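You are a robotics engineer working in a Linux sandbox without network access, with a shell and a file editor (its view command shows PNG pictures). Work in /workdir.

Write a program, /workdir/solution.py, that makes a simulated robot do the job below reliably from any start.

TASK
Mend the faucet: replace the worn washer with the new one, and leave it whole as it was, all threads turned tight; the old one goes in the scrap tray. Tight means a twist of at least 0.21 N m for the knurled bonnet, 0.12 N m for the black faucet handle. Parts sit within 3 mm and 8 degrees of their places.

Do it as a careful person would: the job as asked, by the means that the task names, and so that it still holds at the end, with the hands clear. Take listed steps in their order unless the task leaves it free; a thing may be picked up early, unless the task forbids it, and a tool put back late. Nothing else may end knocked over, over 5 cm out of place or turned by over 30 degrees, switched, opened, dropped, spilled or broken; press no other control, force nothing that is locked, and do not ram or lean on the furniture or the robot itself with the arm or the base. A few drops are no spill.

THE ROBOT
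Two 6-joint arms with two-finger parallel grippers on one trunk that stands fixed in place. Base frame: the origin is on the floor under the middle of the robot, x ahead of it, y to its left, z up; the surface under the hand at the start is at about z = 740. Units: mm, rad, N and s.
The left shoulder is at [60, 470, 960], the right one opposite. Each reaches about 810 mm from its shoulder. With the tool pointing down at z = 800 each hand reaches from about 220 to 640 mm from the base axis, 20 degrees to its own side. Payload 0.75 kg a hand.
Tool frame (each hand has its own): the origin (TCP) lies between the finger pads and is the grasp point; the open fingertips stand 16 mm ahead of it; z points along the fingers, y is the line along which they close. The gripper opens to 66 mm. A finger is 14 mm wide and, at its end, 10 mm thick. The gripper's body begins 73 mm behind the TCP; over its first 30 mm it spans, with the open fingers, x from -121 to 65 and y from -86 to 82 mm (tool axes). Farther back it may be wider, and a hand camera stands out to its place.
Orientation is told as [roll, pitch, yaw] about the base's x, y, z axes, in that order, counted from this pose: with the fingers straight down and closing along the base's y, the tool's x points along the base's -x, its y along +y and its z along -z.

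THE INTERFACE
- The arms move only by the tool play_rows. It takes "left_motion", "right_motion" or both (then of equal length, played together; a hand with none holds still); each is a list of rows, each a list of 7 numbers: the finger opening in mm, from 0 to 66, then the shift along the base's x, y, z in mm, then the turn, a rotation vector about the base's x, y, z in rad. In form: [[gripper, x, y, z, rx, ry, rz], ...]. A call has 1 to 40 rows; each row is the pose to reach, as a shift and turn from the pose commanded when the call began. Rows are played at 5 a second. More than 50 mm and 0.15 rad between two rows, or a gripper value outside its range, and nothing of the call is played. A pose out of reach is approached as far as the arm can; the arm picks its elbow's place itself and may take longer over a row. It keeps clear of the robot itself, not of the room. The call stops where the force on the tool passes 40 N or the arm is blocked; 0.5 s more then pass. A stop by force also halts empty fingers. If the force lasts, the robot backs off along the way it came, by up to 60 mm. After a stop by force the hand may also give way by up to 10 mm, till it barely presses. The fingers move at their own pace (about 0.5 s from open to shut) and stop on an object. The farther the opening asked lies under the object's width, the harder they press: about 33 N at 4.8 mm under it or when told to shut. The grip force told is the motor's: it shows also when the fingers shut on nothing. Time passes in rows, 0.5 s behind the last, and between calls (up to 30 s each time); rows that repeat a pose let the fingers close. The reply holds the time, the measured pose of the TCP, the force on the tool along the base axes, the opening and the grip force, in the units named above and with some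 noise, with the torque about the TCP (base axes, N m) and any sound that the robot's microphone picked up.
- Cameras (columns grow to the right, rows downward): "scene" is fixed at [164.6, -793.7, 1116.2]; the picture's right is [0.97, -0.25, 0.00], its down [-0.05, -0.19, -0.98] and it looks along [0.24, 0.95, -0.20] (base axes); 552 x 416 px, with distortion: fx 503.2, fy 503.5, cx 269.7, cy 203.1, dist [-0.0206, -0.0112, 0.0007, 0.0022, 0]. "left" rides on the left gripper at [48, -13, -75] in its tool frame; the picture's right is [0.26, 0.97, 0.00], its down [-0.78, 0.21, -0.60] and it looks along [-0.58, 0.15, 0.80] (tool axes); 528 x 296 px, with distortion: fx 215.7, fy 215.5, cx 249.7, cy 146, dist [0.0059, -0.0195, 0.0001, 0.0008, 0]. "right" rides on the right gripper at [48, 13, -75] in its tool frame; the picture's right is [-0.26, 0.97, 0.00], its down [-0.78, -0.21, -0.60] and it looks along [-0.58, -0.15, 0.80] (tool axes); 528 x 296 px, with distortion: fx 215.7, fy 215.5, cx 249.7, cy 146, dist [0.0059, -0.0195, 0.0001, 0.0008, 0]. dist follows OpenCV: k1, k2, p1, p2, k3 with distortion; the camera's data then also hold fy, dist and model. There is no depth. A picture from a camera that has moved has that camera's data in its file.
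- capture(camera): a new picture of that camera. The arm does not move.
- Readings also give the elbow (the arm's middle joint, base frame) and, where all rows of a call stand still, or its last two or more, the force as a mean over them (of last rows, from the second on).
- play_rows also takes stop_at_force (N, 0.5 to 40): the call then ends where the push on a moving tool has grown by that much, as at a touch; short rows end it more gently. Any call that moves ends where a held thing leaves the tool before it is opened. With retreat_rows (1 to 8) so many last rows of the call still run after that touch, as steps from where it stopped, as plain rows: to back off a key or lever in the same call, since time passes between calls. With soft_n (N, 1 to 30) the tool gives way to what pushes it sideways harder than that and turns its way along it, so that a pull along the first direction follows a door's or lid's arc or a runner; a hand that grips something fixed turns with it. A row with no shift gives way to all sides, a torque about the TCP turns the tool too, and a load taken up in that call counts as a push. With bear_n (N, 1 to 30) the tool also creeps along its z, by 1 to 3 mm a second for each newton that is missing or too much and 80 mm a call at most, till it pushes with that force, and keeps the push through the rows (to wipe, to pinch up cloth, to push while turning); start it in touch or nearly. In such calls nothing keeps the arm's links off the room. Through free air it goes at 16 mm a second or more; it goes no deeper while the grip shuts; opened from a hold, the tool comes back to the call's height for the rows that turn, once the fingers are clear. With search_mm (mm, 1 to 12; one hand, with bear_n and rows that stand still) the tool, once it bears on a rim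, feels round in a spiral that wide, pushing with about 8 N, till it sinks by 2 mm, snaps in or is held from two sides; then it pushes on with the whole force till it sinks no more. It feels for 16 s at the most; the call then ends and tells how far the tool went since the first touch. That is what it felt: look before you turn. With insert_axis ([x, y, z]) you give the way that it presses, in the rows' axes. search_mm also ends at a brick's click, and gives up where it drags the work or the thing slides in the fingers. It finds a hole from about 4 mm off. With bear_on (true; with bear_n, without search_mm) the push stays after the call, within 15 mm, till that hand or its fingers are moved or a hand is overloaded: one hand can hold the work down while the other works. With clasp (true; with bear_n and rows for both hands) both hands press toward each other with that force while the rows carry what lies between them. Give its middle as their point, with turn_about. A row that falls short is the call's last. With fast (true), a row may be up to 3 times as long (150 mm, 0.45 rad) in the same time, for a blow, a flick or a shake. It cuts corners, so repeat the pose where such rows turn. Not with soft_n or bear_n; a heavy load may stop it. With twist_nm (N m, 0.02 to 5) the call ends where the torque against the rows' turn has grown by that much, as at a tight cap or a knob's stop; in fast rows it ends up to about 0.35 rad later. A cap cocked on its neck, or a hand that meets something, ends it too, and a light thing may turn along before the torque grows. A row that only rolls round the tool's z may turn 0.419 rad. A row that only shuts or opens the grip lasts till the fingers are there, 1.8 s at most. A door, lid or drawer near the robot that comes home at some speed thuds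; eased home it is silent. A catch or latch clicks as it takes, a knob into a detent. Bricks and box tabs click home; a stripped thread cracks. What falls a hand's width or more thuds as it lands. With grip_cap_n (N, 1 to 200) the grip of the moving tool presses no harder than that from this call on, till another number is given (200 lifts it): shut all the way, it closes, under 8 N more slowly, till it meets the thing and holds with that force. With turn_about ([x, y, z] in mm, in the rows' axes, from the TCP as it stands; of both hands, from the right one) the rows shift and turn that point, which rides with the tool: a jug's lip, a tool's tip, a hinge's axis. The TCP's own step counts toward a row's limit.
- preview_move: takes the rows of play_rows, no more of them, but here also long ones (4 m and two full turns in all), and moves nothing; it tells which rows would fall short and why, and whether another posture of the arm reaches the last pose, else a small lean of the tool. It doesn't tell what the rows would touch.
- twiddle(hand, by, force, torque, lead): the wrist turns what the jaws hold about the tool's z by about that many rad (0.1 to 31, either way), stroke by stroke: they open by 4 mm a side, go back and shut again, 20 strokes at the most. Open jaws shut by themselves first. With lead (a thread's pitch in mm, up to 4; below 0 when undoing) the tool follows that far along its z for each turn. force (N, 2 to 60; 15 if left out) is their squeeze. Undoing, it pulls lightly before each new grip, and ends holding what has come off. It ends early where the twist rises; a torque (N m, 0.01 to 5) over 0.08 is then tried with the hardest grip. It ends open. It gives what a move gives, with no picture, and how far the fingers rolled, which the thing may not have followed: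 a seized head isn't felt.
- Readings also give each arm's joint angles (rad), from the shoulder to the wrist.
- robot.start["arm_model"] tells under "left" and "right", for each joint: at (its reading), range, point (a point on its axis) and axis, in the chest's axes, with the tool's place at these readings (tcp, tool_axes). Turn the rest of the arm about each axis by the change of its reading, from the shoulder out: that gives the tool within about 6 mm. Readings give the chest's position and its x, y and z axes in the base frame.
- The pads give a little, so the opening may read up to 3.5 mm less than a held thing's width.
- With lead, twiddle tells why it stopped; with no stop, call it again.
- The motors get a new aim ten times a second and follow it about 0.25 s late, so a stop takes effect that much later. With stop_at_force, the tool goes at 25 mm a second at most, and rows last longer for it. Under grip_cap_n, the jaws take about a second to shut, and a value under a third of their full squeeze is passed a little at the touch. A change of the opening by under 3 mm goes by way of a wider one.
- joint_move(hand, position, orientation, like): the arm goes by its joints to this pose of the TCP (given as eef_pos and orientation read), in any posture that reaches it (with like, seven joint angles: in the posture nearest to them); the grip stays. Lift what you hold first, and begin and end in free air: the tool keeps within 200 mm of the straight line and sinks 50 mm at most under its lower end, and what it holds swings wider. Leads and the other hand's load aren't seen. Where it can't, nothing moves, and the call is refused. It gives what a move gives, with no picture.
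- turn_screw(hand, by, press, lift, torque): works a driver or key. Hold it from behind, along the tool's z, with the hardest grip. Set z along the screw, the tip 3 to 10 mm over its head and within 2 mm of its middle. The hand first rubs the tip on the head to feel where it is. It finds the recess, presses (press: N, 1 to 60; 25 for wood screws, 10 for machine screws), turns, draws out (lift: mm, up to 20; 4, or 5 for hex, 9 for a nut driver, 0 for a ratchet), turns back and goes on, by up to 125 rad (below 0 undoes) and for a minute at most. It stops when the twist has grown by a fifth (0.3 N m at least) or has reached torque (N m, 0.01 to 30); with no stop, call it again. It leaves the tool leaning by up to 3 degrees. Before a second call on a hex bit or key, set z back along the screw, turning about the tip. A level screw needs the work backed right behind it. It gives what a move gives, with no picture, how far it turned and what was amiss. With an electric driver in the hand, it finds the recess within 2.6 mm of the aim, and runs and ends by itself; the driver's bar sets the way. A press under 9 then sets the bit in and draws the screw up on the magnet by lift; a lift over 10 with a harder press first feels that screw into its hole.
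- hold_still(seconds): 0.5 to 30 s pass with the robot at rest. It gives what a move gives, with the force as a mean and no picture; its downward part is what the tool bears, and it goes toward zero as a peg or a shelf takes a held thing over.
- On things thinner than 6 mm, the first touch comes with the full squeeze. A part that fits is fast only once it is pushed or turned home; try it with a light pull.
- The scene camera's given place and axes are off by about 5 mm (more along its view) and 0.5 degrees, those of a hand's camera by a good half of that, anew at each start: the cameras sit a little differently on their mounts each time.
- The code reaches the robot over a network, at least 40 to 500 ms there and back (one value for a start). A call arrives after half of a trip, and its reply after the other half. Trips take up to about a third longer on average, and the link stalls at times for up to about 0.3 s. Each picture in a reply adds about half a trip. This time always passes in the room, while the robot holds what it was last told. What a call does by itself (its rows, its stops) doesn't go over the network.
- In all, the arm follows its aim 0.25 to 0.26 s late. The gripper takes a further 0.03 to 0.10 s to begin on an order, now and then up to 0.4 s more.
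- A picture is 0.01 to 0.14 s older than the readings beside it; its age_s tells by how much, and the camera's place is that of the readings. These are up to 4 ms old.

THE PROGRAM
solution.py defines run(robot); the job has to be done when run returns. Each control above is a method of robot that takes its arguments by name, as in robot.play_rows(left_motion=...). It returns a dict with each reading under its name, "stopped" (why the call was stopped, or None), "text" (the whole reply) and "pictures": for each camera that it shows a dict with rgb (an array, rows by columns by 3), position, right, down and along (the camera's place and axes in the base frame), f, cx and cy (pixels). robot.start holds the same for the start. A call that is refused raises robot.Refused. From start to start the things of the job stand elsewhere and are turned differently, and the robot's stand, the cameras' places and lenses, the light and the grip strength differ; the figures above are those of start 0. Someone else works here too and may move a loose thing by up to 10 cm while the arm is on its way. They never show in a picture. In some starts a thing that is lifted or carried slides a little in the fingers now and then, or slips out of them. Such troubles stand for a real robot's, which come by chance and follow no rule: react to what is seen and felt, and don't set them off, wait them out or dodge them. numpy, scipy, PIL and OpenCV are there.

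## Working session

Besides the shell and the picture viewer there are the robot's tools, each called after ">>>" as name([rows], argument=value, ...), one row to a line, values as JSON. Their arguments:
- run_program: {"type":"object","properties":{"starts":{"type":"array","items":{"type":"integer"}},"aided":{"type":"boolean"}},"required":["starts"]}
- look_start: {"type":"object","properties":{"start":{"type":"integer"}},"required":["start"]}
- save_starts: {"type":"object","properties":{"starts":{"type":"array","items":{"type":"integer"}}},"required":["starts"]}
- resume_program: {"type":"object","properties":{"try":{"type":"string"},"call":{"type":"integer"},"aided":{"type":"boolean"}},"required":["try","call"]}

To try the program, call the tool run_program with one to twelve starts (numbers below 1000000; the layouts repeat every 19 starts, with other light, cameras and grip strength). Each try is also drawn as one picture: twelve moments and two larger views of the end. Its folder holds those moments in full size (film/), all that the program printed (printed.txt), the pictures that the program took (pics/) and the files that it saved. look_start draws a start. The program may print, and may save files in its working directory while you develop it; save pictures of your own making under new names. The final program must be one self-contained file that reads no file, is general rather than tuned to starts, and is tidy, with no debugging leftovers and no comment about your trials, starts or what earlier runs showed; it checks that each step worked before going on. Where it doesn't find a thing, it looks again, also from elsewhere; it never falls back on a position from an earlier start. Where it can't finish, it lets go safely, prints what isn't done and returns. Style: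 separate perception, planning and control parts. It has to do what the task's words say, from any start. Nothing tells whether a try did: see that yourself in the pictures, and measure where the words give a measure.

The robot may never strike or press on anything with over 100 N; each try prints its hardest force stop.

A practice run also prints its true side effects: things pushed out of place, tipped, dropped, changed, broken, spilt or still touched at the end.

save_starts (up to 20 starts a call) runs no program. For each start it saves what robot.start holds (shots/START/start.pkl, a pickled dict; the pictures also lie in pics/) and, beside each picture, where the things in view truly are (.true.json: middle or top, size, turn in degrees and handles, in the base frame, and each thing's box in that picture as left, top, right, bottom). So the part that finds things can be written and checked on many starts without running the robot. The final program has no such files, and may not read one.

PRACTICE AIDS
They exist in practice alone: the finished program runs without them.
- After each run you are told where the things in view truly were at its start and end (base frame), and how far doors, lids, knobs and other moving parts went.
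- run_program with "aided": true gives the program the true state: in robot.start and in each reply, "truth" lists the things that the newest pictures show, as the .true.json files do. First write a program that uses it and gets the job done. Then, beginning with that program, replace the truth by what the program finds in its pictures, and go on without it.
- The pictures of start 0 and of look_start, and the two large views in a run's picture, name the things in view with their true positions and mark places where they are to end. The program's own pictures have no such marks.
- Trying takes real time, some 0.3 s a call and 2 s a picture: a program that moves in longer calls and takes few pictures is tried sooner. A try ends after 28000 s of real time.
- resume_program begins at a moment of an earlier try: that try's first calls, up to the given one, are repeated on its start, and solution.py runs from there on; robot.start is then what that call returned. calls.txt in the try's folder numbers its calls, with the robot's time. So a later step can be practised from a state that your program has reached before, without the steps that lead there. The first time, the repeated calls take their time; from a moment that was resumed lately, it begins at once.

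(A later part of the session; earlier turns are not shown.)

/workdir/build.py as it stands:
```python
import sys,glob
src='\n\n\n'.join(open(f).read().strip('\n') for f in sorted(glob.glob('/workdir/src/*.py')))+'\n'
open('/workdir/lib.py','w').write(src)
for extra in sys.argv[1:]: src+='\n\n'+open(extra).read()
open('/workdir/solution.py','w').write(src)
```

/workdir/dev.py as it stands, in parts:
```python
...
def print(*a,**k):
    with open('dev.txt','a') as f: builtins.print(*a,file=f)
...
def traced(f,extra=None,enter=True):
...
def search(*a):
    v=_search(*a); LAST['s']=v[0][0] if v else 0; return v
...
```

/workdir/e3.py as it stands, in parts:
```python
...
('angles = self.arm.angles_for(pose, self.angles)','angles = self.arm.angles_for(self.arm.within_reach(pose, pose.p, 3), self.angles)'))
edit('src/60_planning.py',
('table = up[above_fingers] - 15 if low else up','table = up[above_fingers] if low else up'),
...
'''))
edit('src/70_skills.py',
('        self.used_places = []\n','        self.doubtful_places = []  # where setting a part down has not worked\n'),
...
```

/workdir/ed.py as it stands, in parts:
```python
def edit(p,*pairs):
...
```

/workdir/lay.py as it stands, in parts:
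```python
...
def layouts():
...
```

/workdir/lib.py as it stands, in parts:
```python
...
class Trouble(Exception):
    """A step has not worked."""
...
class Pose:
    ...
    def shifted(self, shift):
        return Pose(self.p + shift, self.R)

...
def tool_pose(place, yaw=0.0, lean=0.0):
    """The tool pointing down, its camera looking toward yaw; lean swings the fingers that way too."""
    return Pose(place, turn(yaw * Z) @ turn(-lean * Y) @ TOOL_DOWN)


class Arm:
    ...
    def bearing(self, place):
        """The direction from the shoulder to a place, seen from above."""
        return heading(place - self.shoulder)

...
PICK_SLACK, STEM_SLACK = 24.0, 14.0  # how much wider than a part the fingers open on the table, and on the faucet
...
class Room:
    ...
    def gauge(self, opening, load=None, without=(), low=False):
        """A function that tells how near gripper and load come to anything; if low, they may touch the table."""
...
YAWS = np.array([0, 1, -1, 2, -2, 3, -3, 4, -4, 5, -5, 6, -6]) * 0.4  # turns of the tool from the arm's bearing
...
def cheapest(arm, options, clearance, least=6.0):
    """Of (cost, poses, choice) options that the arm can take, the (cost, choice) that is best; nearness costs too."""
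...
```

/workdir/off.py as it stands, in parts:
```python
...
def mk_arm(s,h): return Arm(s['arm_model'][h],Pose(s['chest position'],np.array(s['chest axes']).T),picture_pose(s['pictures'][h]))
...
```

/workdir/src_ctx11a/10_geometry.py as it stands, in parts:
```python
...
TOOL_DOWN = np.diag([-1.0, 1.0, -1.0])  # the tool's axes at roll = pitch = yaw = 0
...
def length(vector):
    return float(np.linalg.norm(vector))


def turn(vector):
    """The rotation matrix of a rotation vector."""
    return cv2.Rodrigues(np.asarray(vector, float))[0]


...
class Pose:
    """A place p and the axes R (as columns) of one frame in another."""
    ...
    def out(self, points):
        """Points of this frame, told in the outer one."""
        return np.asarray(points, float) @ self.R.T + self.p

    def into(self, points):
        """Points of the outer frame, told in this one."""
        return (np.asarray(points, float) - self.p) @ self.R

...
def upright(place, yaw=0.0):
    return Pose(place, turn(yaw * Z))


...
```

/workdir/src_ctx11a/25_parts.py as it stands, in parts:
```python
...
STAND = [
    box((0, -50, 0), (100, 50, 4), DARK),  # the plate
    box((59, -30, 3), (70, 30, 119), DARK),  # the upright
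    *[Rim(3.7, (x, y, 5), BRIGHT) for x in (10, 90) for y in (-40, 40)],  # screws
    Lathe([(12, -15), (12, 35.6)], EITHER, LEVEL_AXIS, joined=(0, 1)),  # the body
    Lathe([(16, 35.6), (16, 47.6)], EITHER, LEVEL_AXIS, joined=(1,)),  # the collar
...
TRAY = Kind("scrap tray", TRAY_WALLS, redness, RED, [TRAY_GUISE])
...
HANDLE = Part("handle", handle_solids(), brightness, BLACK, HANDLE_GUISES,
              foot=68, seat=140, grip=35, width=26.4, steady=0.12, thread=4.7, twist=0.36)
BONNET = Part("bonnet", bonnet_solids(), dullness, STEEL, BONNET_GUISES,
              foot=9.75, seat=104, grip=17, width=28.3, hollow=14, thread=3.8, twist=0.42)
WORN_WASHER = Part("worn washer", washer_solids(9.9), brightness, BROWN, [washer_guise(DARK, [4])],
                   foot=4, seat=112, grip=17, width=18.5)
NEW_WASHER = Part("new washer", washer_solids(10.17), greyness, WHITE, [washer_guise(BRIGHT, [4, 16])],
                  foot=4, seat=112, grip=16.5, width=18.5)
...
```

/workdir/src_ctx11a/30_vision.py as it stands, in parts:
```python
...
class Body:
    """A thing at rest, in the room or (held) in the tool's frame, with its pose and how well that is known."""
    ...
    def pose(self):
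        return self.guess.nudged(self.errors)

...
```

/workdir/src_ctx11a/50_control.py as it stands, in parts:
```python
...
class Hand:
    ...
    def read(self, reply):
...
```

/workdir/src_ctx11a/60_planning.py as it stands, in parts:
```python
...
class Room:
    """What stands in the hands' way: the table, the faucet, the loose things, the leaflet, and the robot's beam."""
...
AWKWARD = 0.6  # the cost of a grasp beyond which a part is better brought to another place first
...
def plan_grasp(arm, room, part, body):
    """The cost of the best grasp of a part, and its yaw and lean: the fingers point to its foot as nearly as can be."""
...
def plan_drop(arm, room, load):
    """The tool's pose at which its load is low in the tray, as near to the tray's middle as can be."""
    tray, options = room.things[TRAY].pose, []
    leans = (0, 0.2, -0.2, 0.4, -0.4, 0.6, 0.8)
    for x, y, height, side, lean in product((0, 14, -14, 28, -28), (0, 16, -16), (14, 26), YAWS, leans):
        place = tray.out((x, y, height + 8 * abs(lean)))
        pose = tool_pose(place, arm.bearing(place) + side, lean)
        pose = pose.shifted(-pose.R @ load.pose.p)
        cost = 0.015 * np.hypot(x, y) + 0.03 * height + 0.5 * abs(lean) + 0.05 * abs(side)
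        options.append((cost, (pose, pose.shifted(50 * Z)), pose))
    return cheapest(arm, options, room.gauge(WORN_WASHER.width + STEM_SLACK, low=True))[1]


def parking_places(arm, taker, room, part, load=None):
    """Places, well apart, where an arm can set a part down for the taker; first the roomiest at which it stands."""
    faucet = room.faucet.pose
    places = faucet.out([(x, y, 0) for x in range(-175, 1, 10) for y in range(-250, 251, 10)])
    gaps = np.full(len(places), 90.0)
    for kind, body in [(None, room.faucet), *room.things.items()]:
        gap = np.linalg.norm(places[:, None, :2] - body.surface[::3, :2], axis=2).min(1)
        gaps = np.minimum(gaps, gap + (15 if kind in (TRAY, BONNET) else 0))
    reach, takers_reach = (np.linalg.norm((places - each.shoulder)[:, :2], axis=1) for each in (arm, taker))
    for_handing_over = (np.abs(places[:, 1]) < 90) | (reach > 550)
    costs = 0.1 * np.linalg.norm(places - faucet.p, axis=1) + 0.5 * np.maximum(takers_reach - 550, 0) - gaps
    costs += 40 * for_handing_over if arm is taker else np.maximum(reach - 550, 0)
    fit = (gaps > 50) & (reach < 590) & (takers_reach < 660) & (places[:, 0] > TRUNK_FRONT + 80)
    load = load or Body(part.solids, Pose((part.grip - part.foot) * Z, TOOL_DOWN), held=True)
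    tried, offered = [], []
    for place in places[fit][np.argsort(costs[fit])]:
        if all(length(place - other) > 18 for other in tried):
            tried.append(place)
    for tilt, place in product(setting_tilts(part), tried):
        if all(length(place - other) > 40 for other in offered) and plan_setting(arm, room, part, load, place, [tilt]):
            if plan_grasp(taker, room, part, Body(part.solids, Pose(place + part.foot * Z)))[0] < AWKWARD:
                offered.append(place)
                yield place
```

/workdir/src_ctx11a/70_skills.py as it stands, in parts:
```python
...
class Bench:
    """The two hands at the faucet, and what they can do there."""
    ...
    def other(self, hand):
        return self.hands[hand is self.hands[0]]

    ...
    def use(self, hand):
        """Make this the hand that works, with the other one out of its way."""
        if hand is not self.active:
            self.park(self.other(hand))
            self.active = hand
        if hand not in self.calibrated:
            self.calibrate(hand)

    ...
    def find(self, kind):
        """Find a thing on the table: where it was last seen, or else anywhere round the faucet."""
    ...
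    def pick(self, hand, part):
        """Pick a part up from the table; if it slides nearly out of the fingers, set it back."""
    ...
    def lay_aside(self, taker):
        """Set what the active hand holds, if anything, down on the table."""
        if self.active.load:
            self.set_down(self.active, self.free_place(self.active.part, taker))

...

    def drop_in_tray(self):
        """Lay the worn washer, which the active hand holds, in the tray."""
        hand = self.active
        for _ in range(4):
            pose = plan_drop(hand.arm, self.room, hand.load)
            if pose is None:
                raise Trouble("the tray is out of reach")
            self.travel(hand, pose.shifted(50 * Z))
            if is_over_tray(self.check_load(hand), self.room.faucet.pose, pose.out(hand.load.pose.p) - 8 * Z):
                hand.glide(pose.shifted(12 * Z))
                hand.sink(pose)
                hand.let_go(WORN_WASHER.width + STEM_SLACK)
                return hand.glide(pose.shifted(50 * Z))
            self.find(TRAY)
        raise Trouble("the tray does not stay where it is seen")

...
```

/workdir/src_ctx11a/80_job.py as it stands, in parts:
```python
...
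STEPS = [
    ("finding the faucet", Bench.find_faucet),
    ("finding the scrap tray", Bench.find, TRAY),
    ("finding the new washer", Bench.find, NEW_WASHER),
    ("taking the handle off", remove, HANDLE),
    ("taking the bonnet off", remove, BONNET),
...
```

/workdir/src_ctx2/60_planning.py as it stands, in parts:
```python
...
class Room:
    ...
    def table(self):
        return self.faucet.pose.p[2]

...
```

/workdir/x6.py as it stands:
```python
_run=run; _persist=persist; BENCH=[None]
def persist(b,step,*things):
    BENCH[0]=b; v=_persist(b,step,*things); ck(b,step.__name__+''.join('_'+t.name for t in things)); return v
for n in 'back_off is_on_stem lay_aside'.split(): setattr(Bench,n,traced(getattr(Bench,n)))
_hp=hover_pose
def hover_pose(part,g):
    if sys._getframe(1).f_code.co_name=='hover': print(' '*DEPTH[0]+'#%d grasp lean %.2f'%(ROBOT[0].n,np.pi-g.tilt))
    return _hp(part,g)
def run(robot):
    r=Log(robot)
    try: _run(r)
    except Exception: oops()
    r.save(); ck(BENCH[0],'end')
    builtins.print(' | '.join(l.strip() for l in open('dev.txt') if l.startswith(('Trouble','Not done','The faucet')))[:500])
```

```bash
cd /workdir && cat lay.py; cat t55.py
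```

```text
from off import *
import glob
def layouts():
    if os.path.exists('v/layouts.pkl'): return pickle.load(open('v/layouts.pkl','rb'))
    L={}
    for st in range(19):
        tr={}
        for f in glob.glob(f'shots/{st}/pics/*.true.json'):
            for t in json.load(open(f))['things']: tr[t['name']]=t
        for run in sorted(glob.glob(f'runs/01[1246]_start{st}')):
            for n,kw,d in load(run[5:])[:40]:
                for t in d.get('truth') or []: tr.setdefault(t['name'],t)
        L[st]=tr
    pickle.dump(L,open('v/layouts.pkl','wb')); return L
if __name__=='__main__':
    ims=[]
    for st,tr in layouts().items():
        im=np.full((230,340,3),255,np.uint8); s=.42
        P=lambda p:(int(170-p[1]*s),int(230-(p[0]-150)*s))
        for y,c in ((470,(0,0,255)),(-470,(0,150,0))):
            for r in (590,): cv2.circle(im,P((60,y)),int(r*s),c,1)
        F=np.array(tr['knurled bonnet']['centre'][:2])
        cv2.line(im,P((F[0]-230,-400)),P((F[0]-230,400)),(150,150,150))
        cv2.rectangle(im,P(F+(0,-50)),P(F+(100,50)),(0,0,0),1); cv2.line(im,P(F),P(F-(47,0)),(0,0,0),4)
        for k,t in tr.items():
            if k in('knurled bonnet','black faucet handle','scrap','leaflet') or 'size' not in t: continue
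            c=np.array(t.get('centre') or t['top'])[:2]; a=np.radians(t.get('yaw',0)); R=turn(a*Z)[:2,:2]; h=np.array(t['size'][:2])/2
            if h.max()>100: continue
            col={'scrap tray':(255,0,0),'new washer':(0,0,255),'washer block':(200,120,0)}.get(k,(130,130,130))
            cv2.polylines(im,[np.array([P(c+R@(h*q)) for q in((1,1),(1,-1),(-1,-1),(-1,1))])],True,col,2 if k=='new washer' else 1)
        cv2.putText(im,'%d (%d,%d)'%(st,*F),(3,14),0,.5,(0,0,0)); cv2.rectangle(im,(0,0),(339,229),(0,0,0)); ims.append(im)
    sheet(ims,4)
from lay import *
import sys
L=layouts(); rng=np.random.default_rng(int(sys.argv[1]))
I=lambda p:None if p is None else tuple(int(x) for x in p[:2])
class H: pass
for st in (list(map(int,sys.argv[2:])) or range(19)):
    s0=pickle.load(open(f'shots/{st}/start.pkl','rb')); tr=L[st]
    arms={h:mk_arm(s0,h) for h in('left','right')}
    F=np.r_[tr['knurled bonnet']['centre'][:2],740]; main=min(arms,key=lambda h:length(arms[h].shoulder-F)); A=arms[main]; B=arms['left' if main=='right' else 'right']
    for part,mode in ((HANDLE,'lie'),(HANDLE,'lie'),(BONNET,'ud'),(BONNET,'lie')):
        t0=time.time(); room=Room(Body(STAND,upright(F)))
        room.things[TRAY]=Body(TRAY.solids,upright(np.r_[tr['scrap tray']['centre'][:2],740],np.radians(tr['scrap tray']['yaw'])))
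        if part is BONNET: room.things[HANDLE]=Body(HANDLE.solids,Pose(next(parking_places(A,A,room,HANDLE))+68*Z))
        def lying(p,hd): return Body(part.solids,Pose(np.r_[p[:2],740+(13.8 if part is HANDLE else 14.65)],turn(hd*Z)@turn(1.55*Y)))
        obs=np.concatenate([b.surface for b in room.bodies()])[:,:2]
        while True:
            p=F+(rng.uniform(-200,60),rng.uniform(-220,120)*(1 if main=='right' else -1),0)
            body=lying(p,rng.uniform(0,7)) if mode=='lie' else Body(part.solids,Pose(p+9.75*Z,turn(np.pi*X)))
            if np.linalg.norm(body.surface[::5,None,:2]-obs,axis=2).min()>4: break
        room.things[part]=body; out=[]; ok=False
        for it in range(6):
            body=room.things[part]; g=[plan_grasp(a,room,part,body) for a in (A,B)]
            k=int(g[0][0]>max(AWKWARD,g[1][0]) and bool(list(islice(parking_places(B,A,room,part),1)))); arm=(A,B)[k]
            if g[k][1] is None: out.append('NOGRASP'); break
            G=grasp_pose(part,body,*g[k][1]); load=Body(part.solids,G.inverse()@body.pose,held=True); room.things.pop(part)
            out.append('%s[%.1f,%.1f]'%('MH'[k],wrap(g[k][1][0]-arm.bearing(body.pose.p)),g[k][1][1]))
            if k==0 and load.pose.tilt>np.pi-.7 and plan_insertion(A,room,part,load): ok=True; break
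            pl=next(parking_places(arm,A,room,part,load),None)
            if pl is None: out.append('NOPLACE'); break
            yaw,tilt=plan_setting(arm,room,part,load,pl,setting_tilts(part)); S=setting_pose(load,pl,yaw,tilt); P=S@load.pose
            out.append('set%s[%.1f,%.1f]t%.1f'%(I(pl),yaw-arm.bearing(pl),(np.pi-S.tilt)*np.sign(S.R[2,0]*-1),tilt))
            room.things[part]=Body(part.solids,Pose(pl+part.foot*Z)) if tilt<1 else lying(P.p,np.arctan2(P.R[1,2],P.R[0,2]))
        print(st,part.name,mode,I(p),'OK' if ok else 'FAIL',*out,'%.0fs'%(time.time()-t0),flush=True)
```

```bash
cd /workdir && timeout 300 python lay.py && python - <<'EOF'
from lay import *
for st,tr in layouts().items():
    F=np.array(tr['knurled bonnet']['centre'][:2]); T=np.array(tr['scrap tray']['centre'][:2]); W=np.array(tr['new washer']['centre'][:2])
    R=np.array([60,-470]); L=np.array([60,470])
    print(st,F,'tray rel',T-F,'washer rel',W-F,'| dist R: F %d T %d W %d | L: F %d T %d W %d'%(*[length(p-R) for p in(F,T,W)],*[length(p-L) for p in(F,T,W)]))
EOF
```

```text
0 [400. -10.] tray rel [ -25. -109.] washer rel [-83. 183.] | dist R: F 572 T 471 W 692 | L: F 588 T 667 W 392
1 [400.  40.] tray rel [-65.  51.] washer rel [-42. 181.] | dist R: F 612 T 624 W 752 | L: F 548 T 468 W 388
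2 [400. -60.] tray rel [  21. -167.] washer rel [ -8. 189.] | dist R: F 532 T 435 W 684 | L: F 629 T 784 W 475
3 [ 500. -160.] tray rel [  -2. -128.] washer rel [ 28. 181.] | dist R: F 538 T 474 W 678 | L: F 768 T 875 W 648
4 [ 450. -110.] tray rel [-59.  13.] washer rel [-32. 168.] | dist R: F 530 T 498 W 637 | L: F 698 T 656 W 545
5 [ 400. -110.] tray rel [  33. -193.] washer rel [-70.  32.] | dist R: F 495 T 408 W 475 | L: F 672 T 858 W 610
6 [ 500. -110.] tray rel [-106.    7.] washer rel [-45. 187.] | dist R: F 568 T 496 W 674 | L: F 728 T 663 W 557
7 [400. -60.] tray rel [  42. -192.] washer rel [-20. 140.] | dist R: F 532 T 439 W 636 | L: F 629 T 816 W 504
8 [ 500. -110.] tray rel [ -83. -134.] washer rel [-93.  56.] | dist R: F 568 T 422 W 541 | L: F 728 T 798 W 628
9 [450. -60.] tray rel [  61. -176.] washer rel [ 53. 129.] | dist R: F 565 T 508 W 697 | L: F 658 T 837 W 597
10 [450. -60.] tray rel [  27. -193.] washer rel [-70. 149.] | dist R: F 565 T 470 W 644 | L: F 658 T 834 W 497
11 [ 450. -110.] tray rel [  -9. -161.] washer rel [-154.   97.] | dist R: F 530 T 429 W 514 | L: F 698 T 833 W 537
12 [400. -10.] tray rel [-50.   8.] washer rel [ 75. 121.] | dist R: F 572 T 550 W 713 | L: F 588 T 553 W 548
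13 [450. -60.] tray rel [-101.   53.] washer rel [-10. 192.] | dist R: F 565 T 545 W 711 | L: F 658 T 557 W 508
14 [ 400. -160.] tray rel [  82. -196.] washer rel [-32. 116.] | dist R: F 460 T 437 W 525 | L: F 715 T 927 W 599
15 [ 500. -110.] tray rel [   1. -139.] washer rel [-91.  55.] | dist R: F 568 T 493 W 542 | L: F 728 T 843 W 630
16 [400. -10.] tray rel [-54. -27.] washer rel [-44. 182.] | dist R: F 572 T 518 W 706 | L: F 588 T 582 W 420
17 [400. -60.] tray rel [  7. -70.] washer rel [-47.  93.] | dist R: F 532 T 485 W 582 | L: F 629 T 693 W 526
18 [ 500. -110.] tray rel [-44. -88.] washer rel [-87. 155.] | dist R: F 568 T 480 W 624 | L: F 728 T 776 W 552
```

View /workdir/v/m.png

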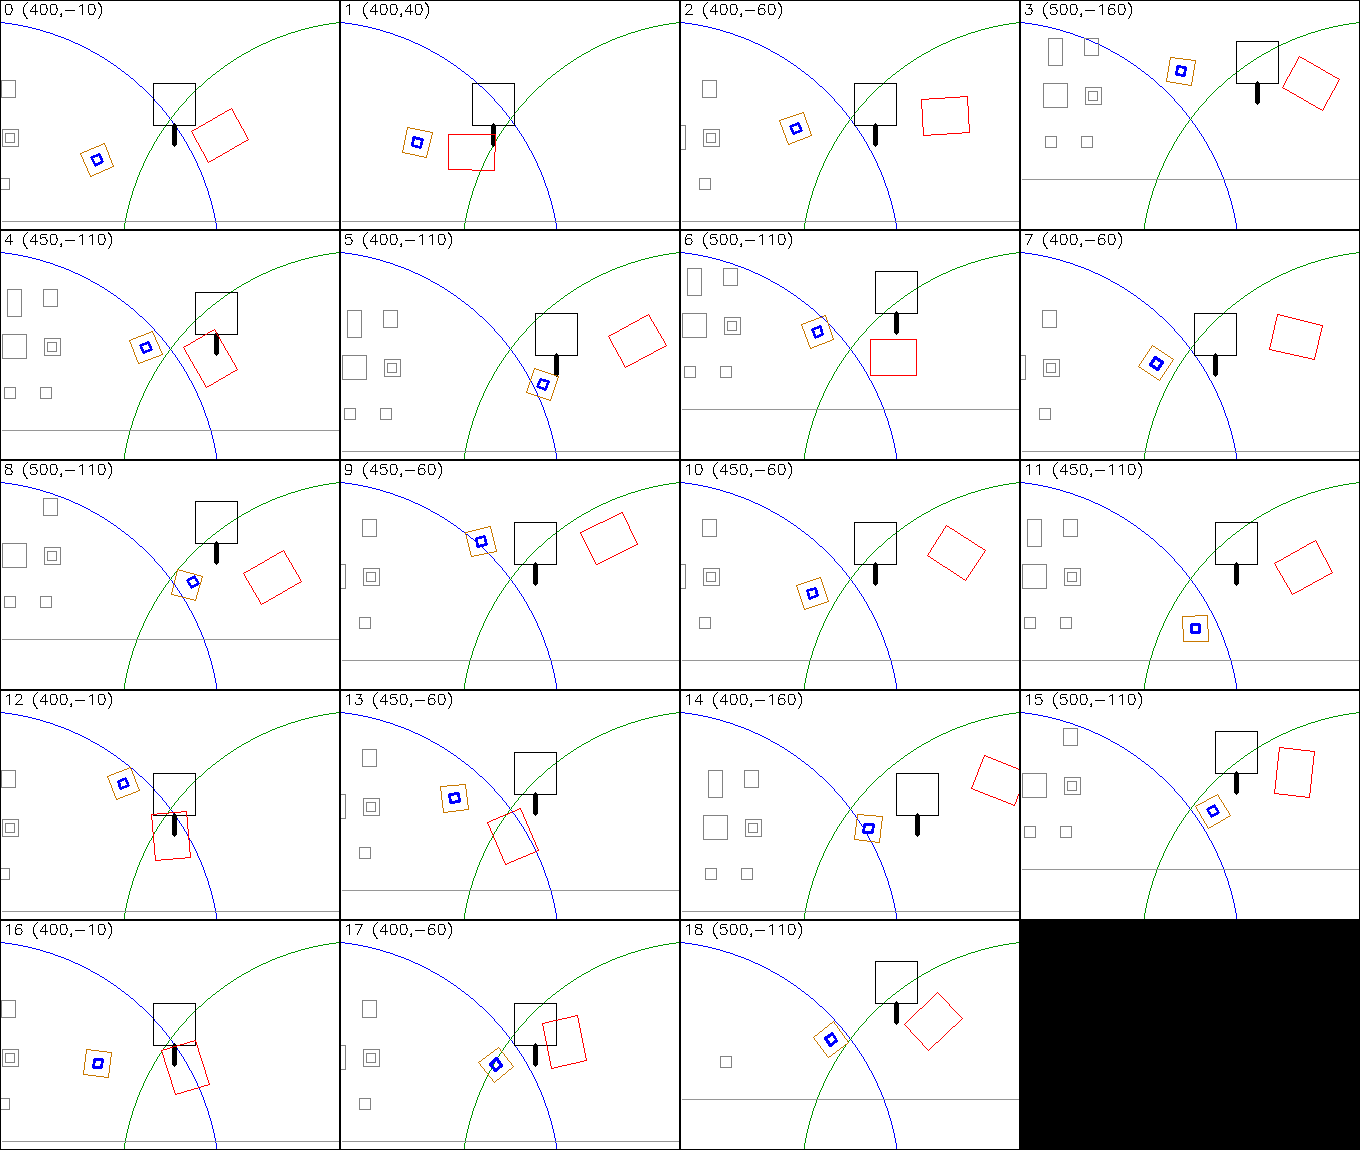

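```bash
cd /workdir && cat > t75.py <<'EOF'
from lay import *
import sys
L=layouts(); rng=np.random.default_rng(int(sys.argv[1])); N=int(sys.argv[2])
I=lambda p:None if p is None else tuple(int(x) for x in p[:2])
rel=lambda k,n:np.r_[np.array(L[k][n]['centre'][:2])-L[k]['knurled bonnet']['centre'][:2],0]
STANDS=eval(sys.argv[3]) if len(sys.argv)>3 else [(400,-160),(400,-110),(400,-60),(400,-10),(400,40),(450,-160),(450,-110),(450,-60),(500,-160),(500,-110),(400,40),(400,90)]
s0=pickle.load(open(f'shots/0/start.pkl','rb')); arms={h:mk_arm(s0,h) for h in('left','right')}
for it in range(N):
    F=np.r_[STANDS[it%len(STANDS)],740.]; t0=time.time()
    main=min(arms,key=lambda h:length(arms[h].shoulder-F)); A=arms[main]; H=arms['left' if main=='right' else 'right']
    while True:
        T=F+rel(rng.integers(19),'scrap tray')+np.r_[rng.normal(0,20,2),0]; W=F+rel(rng.integers(19),'new washer')+np.r_[rng.normal(0,20,2),0]
        ty=rng.uniform(0,6.3); tray=Body(TRAY.solids,upright(T,ty))
        if length(T-W)>100 and length(W-F)>75 and not(-30<(W-F)[0]<130 and abs((W-F)[1])<80) and np.abs(tray.pose.into(F+(64,0,0)+np.outer([-1,0,1],(0,30,0)))[:,:2]).__sub__((55,43)).max(1).min()>0 and min(length((W-a.shoulder)[:2]) for a in(A,H))<655: break
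    room=Room(Body(STAND,upright(F))); room.things[TRAY]=tray; room.things[NEW_WASHER]=Body(NEW_WASHER.solids,upright(W+16*Z)); room.peg=W.copy()
    bad=[]; out=[]
    for part in (HANDLE,BONNET):
        ps=list(islice(parking_places(A,A,room,part),3))
        if not ps: bad.append('NOPARK '+part.name); continue
        room.things[part]=Body(part.solids,upright(ps[0]+part.foot*Z)); out.append('%s x%d'%(I(ps[0]),len(ps)))
    load=Body(WORN_WASHER.solids,Pose((0,0,13),TOOL_DOWN),held=True); D=plan_drop(A,room,load)
    if D is None:
        D2=plan_drop(H,room,load); ps=list(islice(parking_places(A,H,room,WORN_WASHER,load),3))
        bad.append('NODROP other=%s relay x%d'%(D2 is not None,len(ps)))
    else: out.append('drop%.1f'%(np.pi-D.tilt))
    g=[plan_grasp(a,room,NEW_WASHER,room.things[NEW_WASHER]) for a in (A,H)]
    out.append('g %.2f %.2f'%(g[0][0],g[1][0]))
    if g[0][0]>max(AWKWARD,g[1][0]):
        ps=list(islice(parking_places(H,A,room,NEW_WASHER),3)); out.append('relay x%d'%len(ps))
        if not ps: bad.append('NORELAY')
    elif g[0][1] is None: bad.append('NOGRASP')
    room.things.pop(NEW_WASHER)
    for p in (HANDLE,BONNET):
        if p in room.things and plan_grasp(A,room,p,room.things[p])[0]>AWKWARD: bad.append('AWK '+p.name)
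    print(I(F),main[0],'T',I(T-F),'%.1f'%ty,'W',I(W-F),*out,'%.0fs'%(time.time()-t0),'BAD' if bad else '',*bad,flush=True)
EOF
export OMP_NUM_THREADS=1; (timeout 560 python t75.py 1 120 > /tmp/m1.txt 2>&1 & timeout 560 python t75.py 2 120 > /tmp/m2.txt 2>&1; wait); wc -l /tmp/m?.txt; grep -h "BAD\|Error" /tmp/m?.txt | cut -c1-200; head -5 /tmp/m1.txt
```

```text
  120 /tmp/m1.txt
  120 /tmp/m2.txt
  240 total
(400, 40) l T (68, -223) 2.2 W (-87, 165) (285, 100) x3 (395, 260) x3 g 0.00 inf 3s BAD NODROP other=True relay x3
(400, 40) l T (35, -215) 4.5 W (-22, 199) (315, 130) x3 (275, 230) x3 g 0.00 inf 2s BAD NODROP other=True relay x3
(400, -10) r T (-107, 55) 2.3 W (28, 153) (315, -100) x3 (395, -170) x3 drop0.0 g inf 0.08 relay x0 10s BAD NORELAY
(400, -10) r T (-121, 72) 5.5 W (-61, 188) (315, -100) x3 (395, -170) x3 drop0.0 g 0.60 0.00 relay x0 5s BAD NORELAY
(400, 40) l T (-43, -26) 4.6 W (-193, 90) (325, 150) x3 (395, 230) x3 drop0.4 g inf inf 4s BAD NOGRASP
(400, -60) r T (-34, -136) 1.2 W (103, 111) (275, -110) x3 (275, -300) x3 drop0.0 g inf inf 2s BAD NOGRASP
(400, -160) r T (-66, -127) 2.7 W (26, 147) (285, -100) x3 (275, -390) x3 drop0.0 g 0.02 0.16 2s 
(400, -110) r T (44, -185) 3.4 W (-85, 55) (315, -200) x3 (315, -310) x3 drop0.0 g 0.14 0.12 2s 
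(400, -60) r T (-2, -148) 2.5 W (-33, 187) (295, -130) x3 (265, -250) x3 drop0.0 g 0.40 0.00 2s 
(400, -10) r T (1, -69) 6.2 W (22, 206) (265, -90) x3 (395, -200) x3 drop0.4 g inf 0.02 relay x3 3s 
(400, 40) l T (44, -199) 6.1 W (-95, 159) (285, 100) x3 (395, 240) x3 drop0.8 g 0.00 inf 1s 
```

```bash
cd /workdir && python - <<'EOF'
s=open('t75.py').read()
s=s.replace("T=F+rel(rng.integers(19),'scrap tray')+np.r_[rng.normal(0,20,2),0]; W=F+rel(rng.integers(19),'new washer')+np.r_[rng.normal(0,20,2),0]",
"disc=lambda r:turn(rng.uniform(0,7)*Z)@X*r*np.sqrt(rng.uniform()); T=F+(-15,-75,0)+disc(155); W=F+(-40,125,0)+disc(122)\n        if (T-F)[0]>90 or (T-F)[0]<-130 or (W-F)[1]>205 or (T-F)[1]<-210: continue")
s=s.replace("(400,40),(400,90)]","(400,-10),(500,-110)]")
open('t75.py','w').write(s)
EOF
export OMP_NUM_THREADS=1; (timeout 570 python t75.py 3 400 > /tmp/m1.txt 2>&1 & timeout 570 python t75.py 4 400 > /tmp/m2.txt 2>&1; wait); wc -l /tmp/m?.txt; grep -h "BAD\|Error" /tmp/m?.txt | cut -c1-200; cat /tmp/m?.txt | grep -o "drop0.." | sort | uniq -c;  cat /tmp/m?.txt | grep -o "relay x." | sort | uniq -c
```

```text
  187 /tmp/m1.txt
  189 /tmp/m2.txt
  376 total
(400, -10) r T (-12, 16) 0.1 W (14, 173) (325, -120) x3 (395, -200) x3 g inf 0.00 relay x3 15s BAD NODROP other=True relay x3
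(450, -60) r T (0, 0) 2.7 W (-45, 162) (365, -150) x3 (445, -220) x3 g 0.40 0.00 11s BAD NODROP other=False relay x3
(400, 40) l T (-11, 15) 0.0 W (51, 102) (355, 170) x3 (265, 120) x3 g 0.37 inf 15s BAD NODROP other=False relay x3
(400, -60) r T (1, -12) 2.3 W (-78, 202) (315, -150) x3 (395, -220) x3 g 0.40 0.00 12s BAD NODROP other=False relay x3
(450, -60) r T (-12, 8) 2.7 W (-53, 186) (365, -150) x3 (445, -220) x3 g 0.50 0.00 12s BAD NODROP other=True relay x3
(400, -10) r T (-17, 7) 3.2 W (58, 119) (335, -130) x3 (395, -220) x3 g inf 0.30 relay x3 16s BAD NODROP other=True relay x3
(400, 40) l T (63, -193) 1.8 W (-54, 98) (395, 220) x3 (265, 90) x3 g 0.06 0.81 3s BAD NODROP other=True relay x3
(400, -10) r T (27, 73) 3.2 W (-93, 120) (315, -100) x3 (395, -170) x3 g 0.20 0.02 6s BAD NODROP other=True relay x2
(400, 40) l T (67, -104) 2.5 W (55, 153) (315, 130) x3 (355, 230) x3 g 0.12 inf 4s BAD NODROP other=True relay x3
(400, 40) l T (70, -202) 4.7 W (-100, 132) (395, 200) x3 (315, 270) x3 g 0.02 0.83 3s BAD NODROP other=True relay x3
(400, 40) l T (82, -112) 5.7 W (-69, 141) (275, 90) x3 (395, 260) x3 g 0.01 inf 4s BAD NODROP other=True relay x3
    209 drop0.0
     62 drop0.2
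     73 drop0.4
     10 drop0.6
     11 drop0.8
      1 relay x1
      4 relay x2
     99 relay x3
```

```bash
cd /workdir && cat > t76.py <<'EOF'
from lay import *
I=lambda p:None if p is None else tuple(int(x) for x in p[:2])
s0=pickle.load(open(f'shots/0/start.pkl','rb')); arms={h:mk_arm(s0,h) for h in('left','right')}
A,H=arms['right'],arms['left']
for F,T,ty in [((400,-10),(-107,55),2.3),((400,-10),(-121,72),5.5),((400,-10),(-101,53),.4),((400,-10),(-106,7),1.57),((400,-10),(-110,20),0),((400,-10),(-65,51),1.57),((400,-10),(-90,-20),1.),((400,-60),(-106,30),1.57),((400,-60),(-106,60),.5),((400,-110),(-101,53),.4),((400,-160),(-101,53),.4)]:
    F=np.r_[F,740.]; room=Room(Body(STAND,upright(F))); room.things[TRAY]=Body(TRAY.solids,upright(F+np.r_[T,0],ty))
    a=[I(p) for p in islice(parking_places(H,A,room,NEW_WASHER),4)]; o=[]
    for part in (HANDLE,BONNET):
        p=next(parking_places(A,A,room,part)); room.things[part]=Body(part.solids,upright(p+part.foot*Z)); o.append(I(p))
    print(I(F),T,'free',a,'parked',o,'then',[I(p) for p in islice(parking_places(H,A,room,NEW_WASHER),4)],flush=True)
EOF
OMP_NUM_THREADS=1 timeout 570 python t76.py
```

```text
(400, -10) (-107, 55) free [(265, -60)] parked [(315, -100), (395, -170)] then []
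(400, -10) (-121, 72) free [(265, -60)] parked [(315, -100), (395, -170)] then []
(400, -10) (-101, 53) free [(265, -80)] parked [(315, -100), (395, -170)] then []
(400, -10) (-106, 7) free [(285, 130), (355, 120), (305, 90)] parked [(355, -140), (395, -240)] then [(285, 130), (355, 120), (305, 90)]
(400, -10) (-110, 20) free [(285, 130), (325, 110), (265, -80)] parked [(325, -110), (395, -190)] then [(285, 130), (325, 110)]
(400, -10) (-65, 51) free [(265, -60), (285, 150)] parked [(315, -100), (395, -170)] then [(285, 150)]
(400, -10) (-90, -20) free [(265, 100), (305, 110), (325, 70), (285, 150)] parked [(395, -150), (285, -170)] then [(265, 100), (305, 110), (325, 70), (285, 150)]
(400, -60) (-106, 30) free [(265, 100), (325, 100), (385, 80), (285, 60)] parked [(325, -160), (395, -240)] then [(265, 100), (325, 100), (385, 80), (285, 60)]
(400, -60) (-106, 60) free [(395, 80), (265, 100), (375, 40), (305, 130)] parked [(315, -150), (395, -220)] then [(395, 80), (265, 100), (375, 40), (305, 130)]
(400, -110) (-101, 53) free [(265, 50), (305, 70), (395, 40), (365, 70)] parked [(315, -200), (395, -270)] then [(265, 50), (305, 70), (395, 40), (365, 70)]
(400, -160) (-101, 53) free [(295, 20), (265, 50), (335, 30), (265, -10)] parked [(315, -250), (395, -320)] then [(295, 20), (265, 50), (335, 30), (265, -10)]
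```

```bash
cd /workdir && grep -n "^TRAY" -A8 src/25_parts.py | head -30; cat > t77.py <<'EOF'
from lay import *
import lib
I=lambda p:None if p is None else tuple(int(x) for x in p[:2])
s0=pickle.load(open(f'shots/0/start.pkl','rb')); arms={h:mk_arm(s0,h) for h in('left','right')}
def plan(arm,room,load,xs,ys,hs,leans,yaws):
    tray, options = room.things[TRAY].pose, []
    for x, y, height, side, lean in product(xs,ys,hs, yaws, leans):
        place = tray.out((x, y, height + 8 * abs(lean)))
        pose = tool_pose(place, arm.bearing(place) + side, lean)
        pose = pose.shifted(-pose.R @ load.pose.p)
        cost = 0.015 * np.hypot(x, y) + 0.03 * height + 0.5 * abs(lean) + 0.05 * abs(side)
        options.append((cost, (pose, pose.shifted(50 * Z)), (x,y,height,round(side,1),lean)))
    return cheapest(arm, options, room.gauge(WORN_WASHER.width + STEM_SLACK, low=True))[1]
load=Body(WORN_WASHER.solids,Pose((0,0,13),TOOL_DOWN),held=True)
LE=(0, 0.2, -0.2, 0.4, -0.4, 0.6, 0.8)
for F,h,T,ty in [((450,-60),'right',(0,0),2.7),((400,40),'left',(-11,15),0),((400,-60),'right',(1,-12),2.3),((450,-60),'right',(-12,8),2.7),((400,-10),'right',(-17,7),3.2),((400,-10),'right',(27,73),3.2)]:
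    F=np.r_[F,740.]; room=Room(Body(STAND,upright(F))); room.things[TRAY]=Body(TRAY.solids,upright(F+np.r_[T,0],ty))
    t=time.time()
    print(I(F),T,plan(arms[h],room,load,(0,17,-17,33,-33),(0,21,-21),(14,26),LE,YAWS),plan(arms[h],room,load,(28,-28),(16,-16),(14,26,38),LE,YAWS),time.time()-t,flush=True)
EOF
OMP_NUM_THREADS=1 timeout 570 python t77.py
```

```text
122:TRAY_WALLS = [box((side * 51, -41, 0), (side * 54, 41, 22), EITHER) for side in (-1, 1)] + [
123-    box((-54, side * 38, 0), (54, side * 41, 22), EITHER) for side in (-1, 1)]
124:TRAY_GUISE = Guise(turned_round(14, np.pi), [box((-54, -41, 0), (54, 41, 22), BRIGHT)], 30 * circle(30, 6) + 10 * Z)
125-BLOCK_GUISE = Guise(turned_round(8, np.pi / 2), [box((-30, -30, 0), (30, 30, 12), BRIGHT)], 24 * circle(24, 4) + 12 * Z)
126-HANDLE_FACE, HANDLE_PATCH = [Lathe([(10.6, -50), (13.8, 0), (10, 6)], DARK)], 5 * circle(5, 2) - 25 * Z
127-HANDLE_GUISES = [Guise([Pose(68 * Z)], HANDLE_FACE, HANDLE_PATCH),
128-                 Guise(turned_round(24, 2 * np.pi, Pose(13.8 * Z, turn(1.54 * Y))), HANDLE_FACE, HANDLE_PATCH,
129-                       (Pose(), Pose(-43 * Z, turn(np.pi * X))))]
130-BONNET_GUISES = [Guise([Pose(9.75 * Z)], [Rim(14.2, 9.75 * Z, BRIGHT)], 10 * circle(10, 2) + 9.75 * Z, EITHER_END),
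131-                 Guise(turned_round(10, np.pi, Pose(14.65 * Z, turn(np.pi / 2 * Y))),
132-                       [box((-12, -12, -9.75), (-7, 12, 9.75), BRIGHT)], 6 * circle(6, 2), EITHER_END, faint=0.2)]
--
134:TRAY = Kind("scrap tray", TRAY_WALLS, redness, RED, [TRAY_GUISE])
135-BLOCK = Kind("washer block", [box((-30, -30, 0), (30, 30, 12), EITHER)], ruddiness, TAN, [BLOCK_GUISE])
136-HANDLE = Part("handle", handle_solids(), brightness, BLACK, HANDLE_GUISES,
137-              foot=68, seat=140, grip=35, width=26.4, steady=0.12, thread=4.7, twist=0.36)
138-BONNET = Part("bonnet", bonnet_solids(), dullness, STEEL, BONNET_GUISES,
139-              foot=9.75, seat=104, grip=17, width=28.3, hollow=14, thread=3.8, twist=0.42)
140-WORN_WASHER = Part("worn washer", washer_solids(9.9), brightness, BROWN, [washer_guise(DARK, [4])],
141-                   foot=4, seat=112, grip=17, width=18.5)
142-NEW_WASHER = Part("new washer", washer_solids(10.17), greyness, WHITE, [washer_guise(BRIGHT, [4, 16])],
(450, -60) (0, 0) None (-28, 16, 38, np.float64(0.8), 0.6) 12.66165280342102
(400, 40) (-11, 15) (0, 21, 26, np.float64(-0.8), 0.8) (-28, 16, 38, np.float64(-0.4), 0.6) 13.656565427780151
(400, -60) (1, -12) None (-28, 16, 38, np.float64(0.4), 0.6) 13.436139822006226
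(450, -60) (-12, 8) None (28, 16, 38, np.float64(-1.6), 0.8) 12.43452262878418
(400, -10) (-17, 7) None None 12.602352380752563
(400, -10) (27, 73) None (28, 16, 38, np.float64(-1.2), 0.6) 4.800088882446289
```

```bash
cd /workdir && cat > /tmp/e.py <<'EOF'
import sys; sys.path.insert(0,'/workdir')
from ed import edit
edit('src/60_planning.py',
('(0, 16, -16), (14, 26), YAWS, leans)','(0, 16, -16), (14, 26, 38), YAWS, leans)'),
('0.015 * np.hypot(x, y) + 0.03 * height + 0.5','0.015 * np.hypot(x, y) + (height / 36) ** 2 + 0.5'),
('''    reach, takers_reach = (np.linalg.norm((places - each.shoulder)[:, :2], axis=1) for each in (arm, taker))
    for_handing_over = (np.abs(places[:, 1]) < 90) | (reach > 550)
''','''    reach, takers_reach, others_reach = (np.linalg.norm((places - shoulder)[:, :2], axis=1)
                                         for shoulder in (arm.shoulder, taker.shoulder, arm.shoulder * [1, -1, 1]))
    for_handing_over = (others_reach < 660) | (reach > 550)
'''))
edit('src/70_skills.py',
('''    def drop_in_tray(self):
        """Lay the worn washer, which the active hand holds, in the tray."""
        hand = self.active
        for _ in range(4):
            pose = plan_drop(hand.arm, self.room, hand.load)
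            if pose is None:
''','''    def hand_over(self):
        """Pass what the active hand holds to the other one, by way of the table."""
        part, taker = self.active.part, self.other(self.active)
        self.lay_aside(taker)
        self.use(taker)
        self.find(part)
        self.pick(taker, part)
        if not taker.load:
            raise Trouble(f"the {part.name} does not stay in the {taker.side} hand")

    def drop_in_tray(self):
        """Lay the worn washer, which the active hand holds, in the tray, or have the other hand do that."""
        def plan(hand):
            return plan_drop(hand.arm, self.room, self.active.load)

        for _ in range(4):
            if plan(self.active) is None and plan(self.other(self.active)):
                self.hand_over()
            hand, pose = self.active, plan(self.active)
            if pose is None:
'''))
EOF
python /tmp/e.py && python build.py && python lint.py | tail -3; grep -n "__bool__\|__len__" lib.py; OMP_NUM_THREADS=1 timeout 500 python t76.py; cat x10.py
```

```text
unused globals {'run'}
unknown attrs {'play_rows', 'Refused', 'capture', 'standard_normal', 'default_rng', 'joint_move', 'simplices', 'neighbors'}
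long lines 0 120 lines 2094
(400, -10) (-107, 55) free [(265, -60)] parked [(335, -130), (395, -220)] then [(265, -60)]
(400, -10) (-121, 72) free [(265, -60)] parked [(335, -130), (395, -220)] then [(265, -60)]
(400, -10) (-101, 53) free [(265, -80)] parked [(335, -130), (395, -220)] then [(265, -70)]
(400, -10) (-106, 7) free [(285, 130), (355, 120), (305, 90)] parked [(355, -140), (395, -240)] then [(285, 130), (355, 120), (305, 90)]
(400, -10) (-110, 20) free [(285, 130), (325, 110), (265, -80)] parked [(335, -130), (395, -220)] then [(285, 130), (325, 110), (265, -80)]
(400, -10) (-65, 51) free [(265, -60), (285, 150)] parked [(335, -130), (395, -220)] then [(265, -60), (285, 150)]
(400, -10) (-90, -20) free [(265, 100), (305, 110), (325, 70), (285, 150)] parked [(395, -150), (285, -170)] then [(265, 100), (305, 110), (325, 70), (285, 150)]
(400, -60) (-106, 30) free [(265, 100), (325, 100), (385, 80), (285, 60)] parked [(325, -160), (395, -240)] then [(265, 100), (325, 100), (385, 80), (285, 60)]
(400, -60) (-106, 60) free [(395, 80), (265, 100), (375, 40), (305, 130)] parked [(315, -150), (395, -220)] then [(395, 80), (265, 100), (375, 40), (305, 130)]
(400, -110) (-101, 53) free [(265, 50), (305, 70), (395, 40), (365, 70)] parked [(315, -200), (395, -270)] then [(265, 50), (305, 70), (395, 40), (365, 70)]
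(400, -160) (-101, 53) free [(295, 20), (265, 50), (335, 30), (265, -10)] parked [(315, -250), (395, -320)] then [(295, 20), (265, 50), (335, 30), (265, -10)]
# drill: parts fall out of the fingers on the way; up to two a try
PLAN={}
_travel=Bench.travel
def travel(b,h,pose,margin=20.,without=()):
    caller=sys._getframe(1).f_code.co_name
    if not PLAN:
        rng=np.random.default_rng(int(abs(b.robot.start['right_eef_pos'][0]*10+b.robot.start['left_eef_pos'][1]*1000)))
        opts=[(HANDLE,'set_down'),(HANDLE,'put_on'),(BONNET,'set_down'),(BONNET,'put_on'),(NEW_WASHER,'put_on')]
        PLAN['rng']=rng; i=rng.integers(2); j=2+rng.integers(3); PLAN['todo']=[opts[i],opts[j]]; print('PLAN',[(p.name,c) for p,c in PLAN['todo']])
    if h.load and (h.part,caller) in PLAN['todo']:
        PLAN['todo'].remove((h.part,caller))
        path=route(h.arm,h.angles,h.arm.angles_for(pose),b.room.gauge(h.opening,h.load,without),margin)
        k=max(1,int(PLAN['rng'].uniform(.05,.95)*len(path))); h.follow(path[:k])
        print('#%d DROP'%b.robot.n,h.part.name,brief(h.pose)); h.set_grip(h.part.width+10); b.robot.hold_still(seconds=2); h.set_grip(0)
    _travel(b,h,pose,margin,without)
Bench.travel=travel
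Bench.hover=traced(Bench.hover); Bench.picker=traced(Bench.picker,None,False); plan_setting_=plan_setting
```

```bash
cd /workdir && cat > x11.py <<'EOF'
# drill: rare ways of getting the worn washer into the tray; the farther hand as the main one
import re
ST=int(re.search(r'start(\d+)',os.getcwd())[1])
MODE={172:'relay',164:'relay',165:'relay',158:'relay',168:'relay',156:'steep',157:'steep',161:'high',169:'high',171:'left',187:'left'}.get(ST)
_pd=plan_drop; _prod=product
def plan_drop(arm,room,load):
    global product
    if MODE=='relay' and arm is BENCH[0].main.arm: return None
    if MODE=='steep': product=lambda x,y,h,s,l:_prod(x,y,h,s,(.8,))
    if MODE=='high': product=lambda x,y,h,s,l:_prod((28,-28),(16,-16),(38,),s,(.6,))
    try: return _pd(arm,room,load)
    finally: product=_prod
if MODE=='left':
    _ff=Bench.find_faucet
    def find_faucet(b):
        _ff(b); b.main=b.hands[0]; b.use(b.main)
    STEPS[0]=(STEPS[0][0],find_faucet)
Bench.hand_over=traced(Bench.hand_over)
EOF
python build.py dev.py x6.py x11.py; cat /tmp/r0.txt | head -3
```

```text
bonnet hit 28 
 miss [] 
 fallen [('819', 411, 385, 1.6)] 
```

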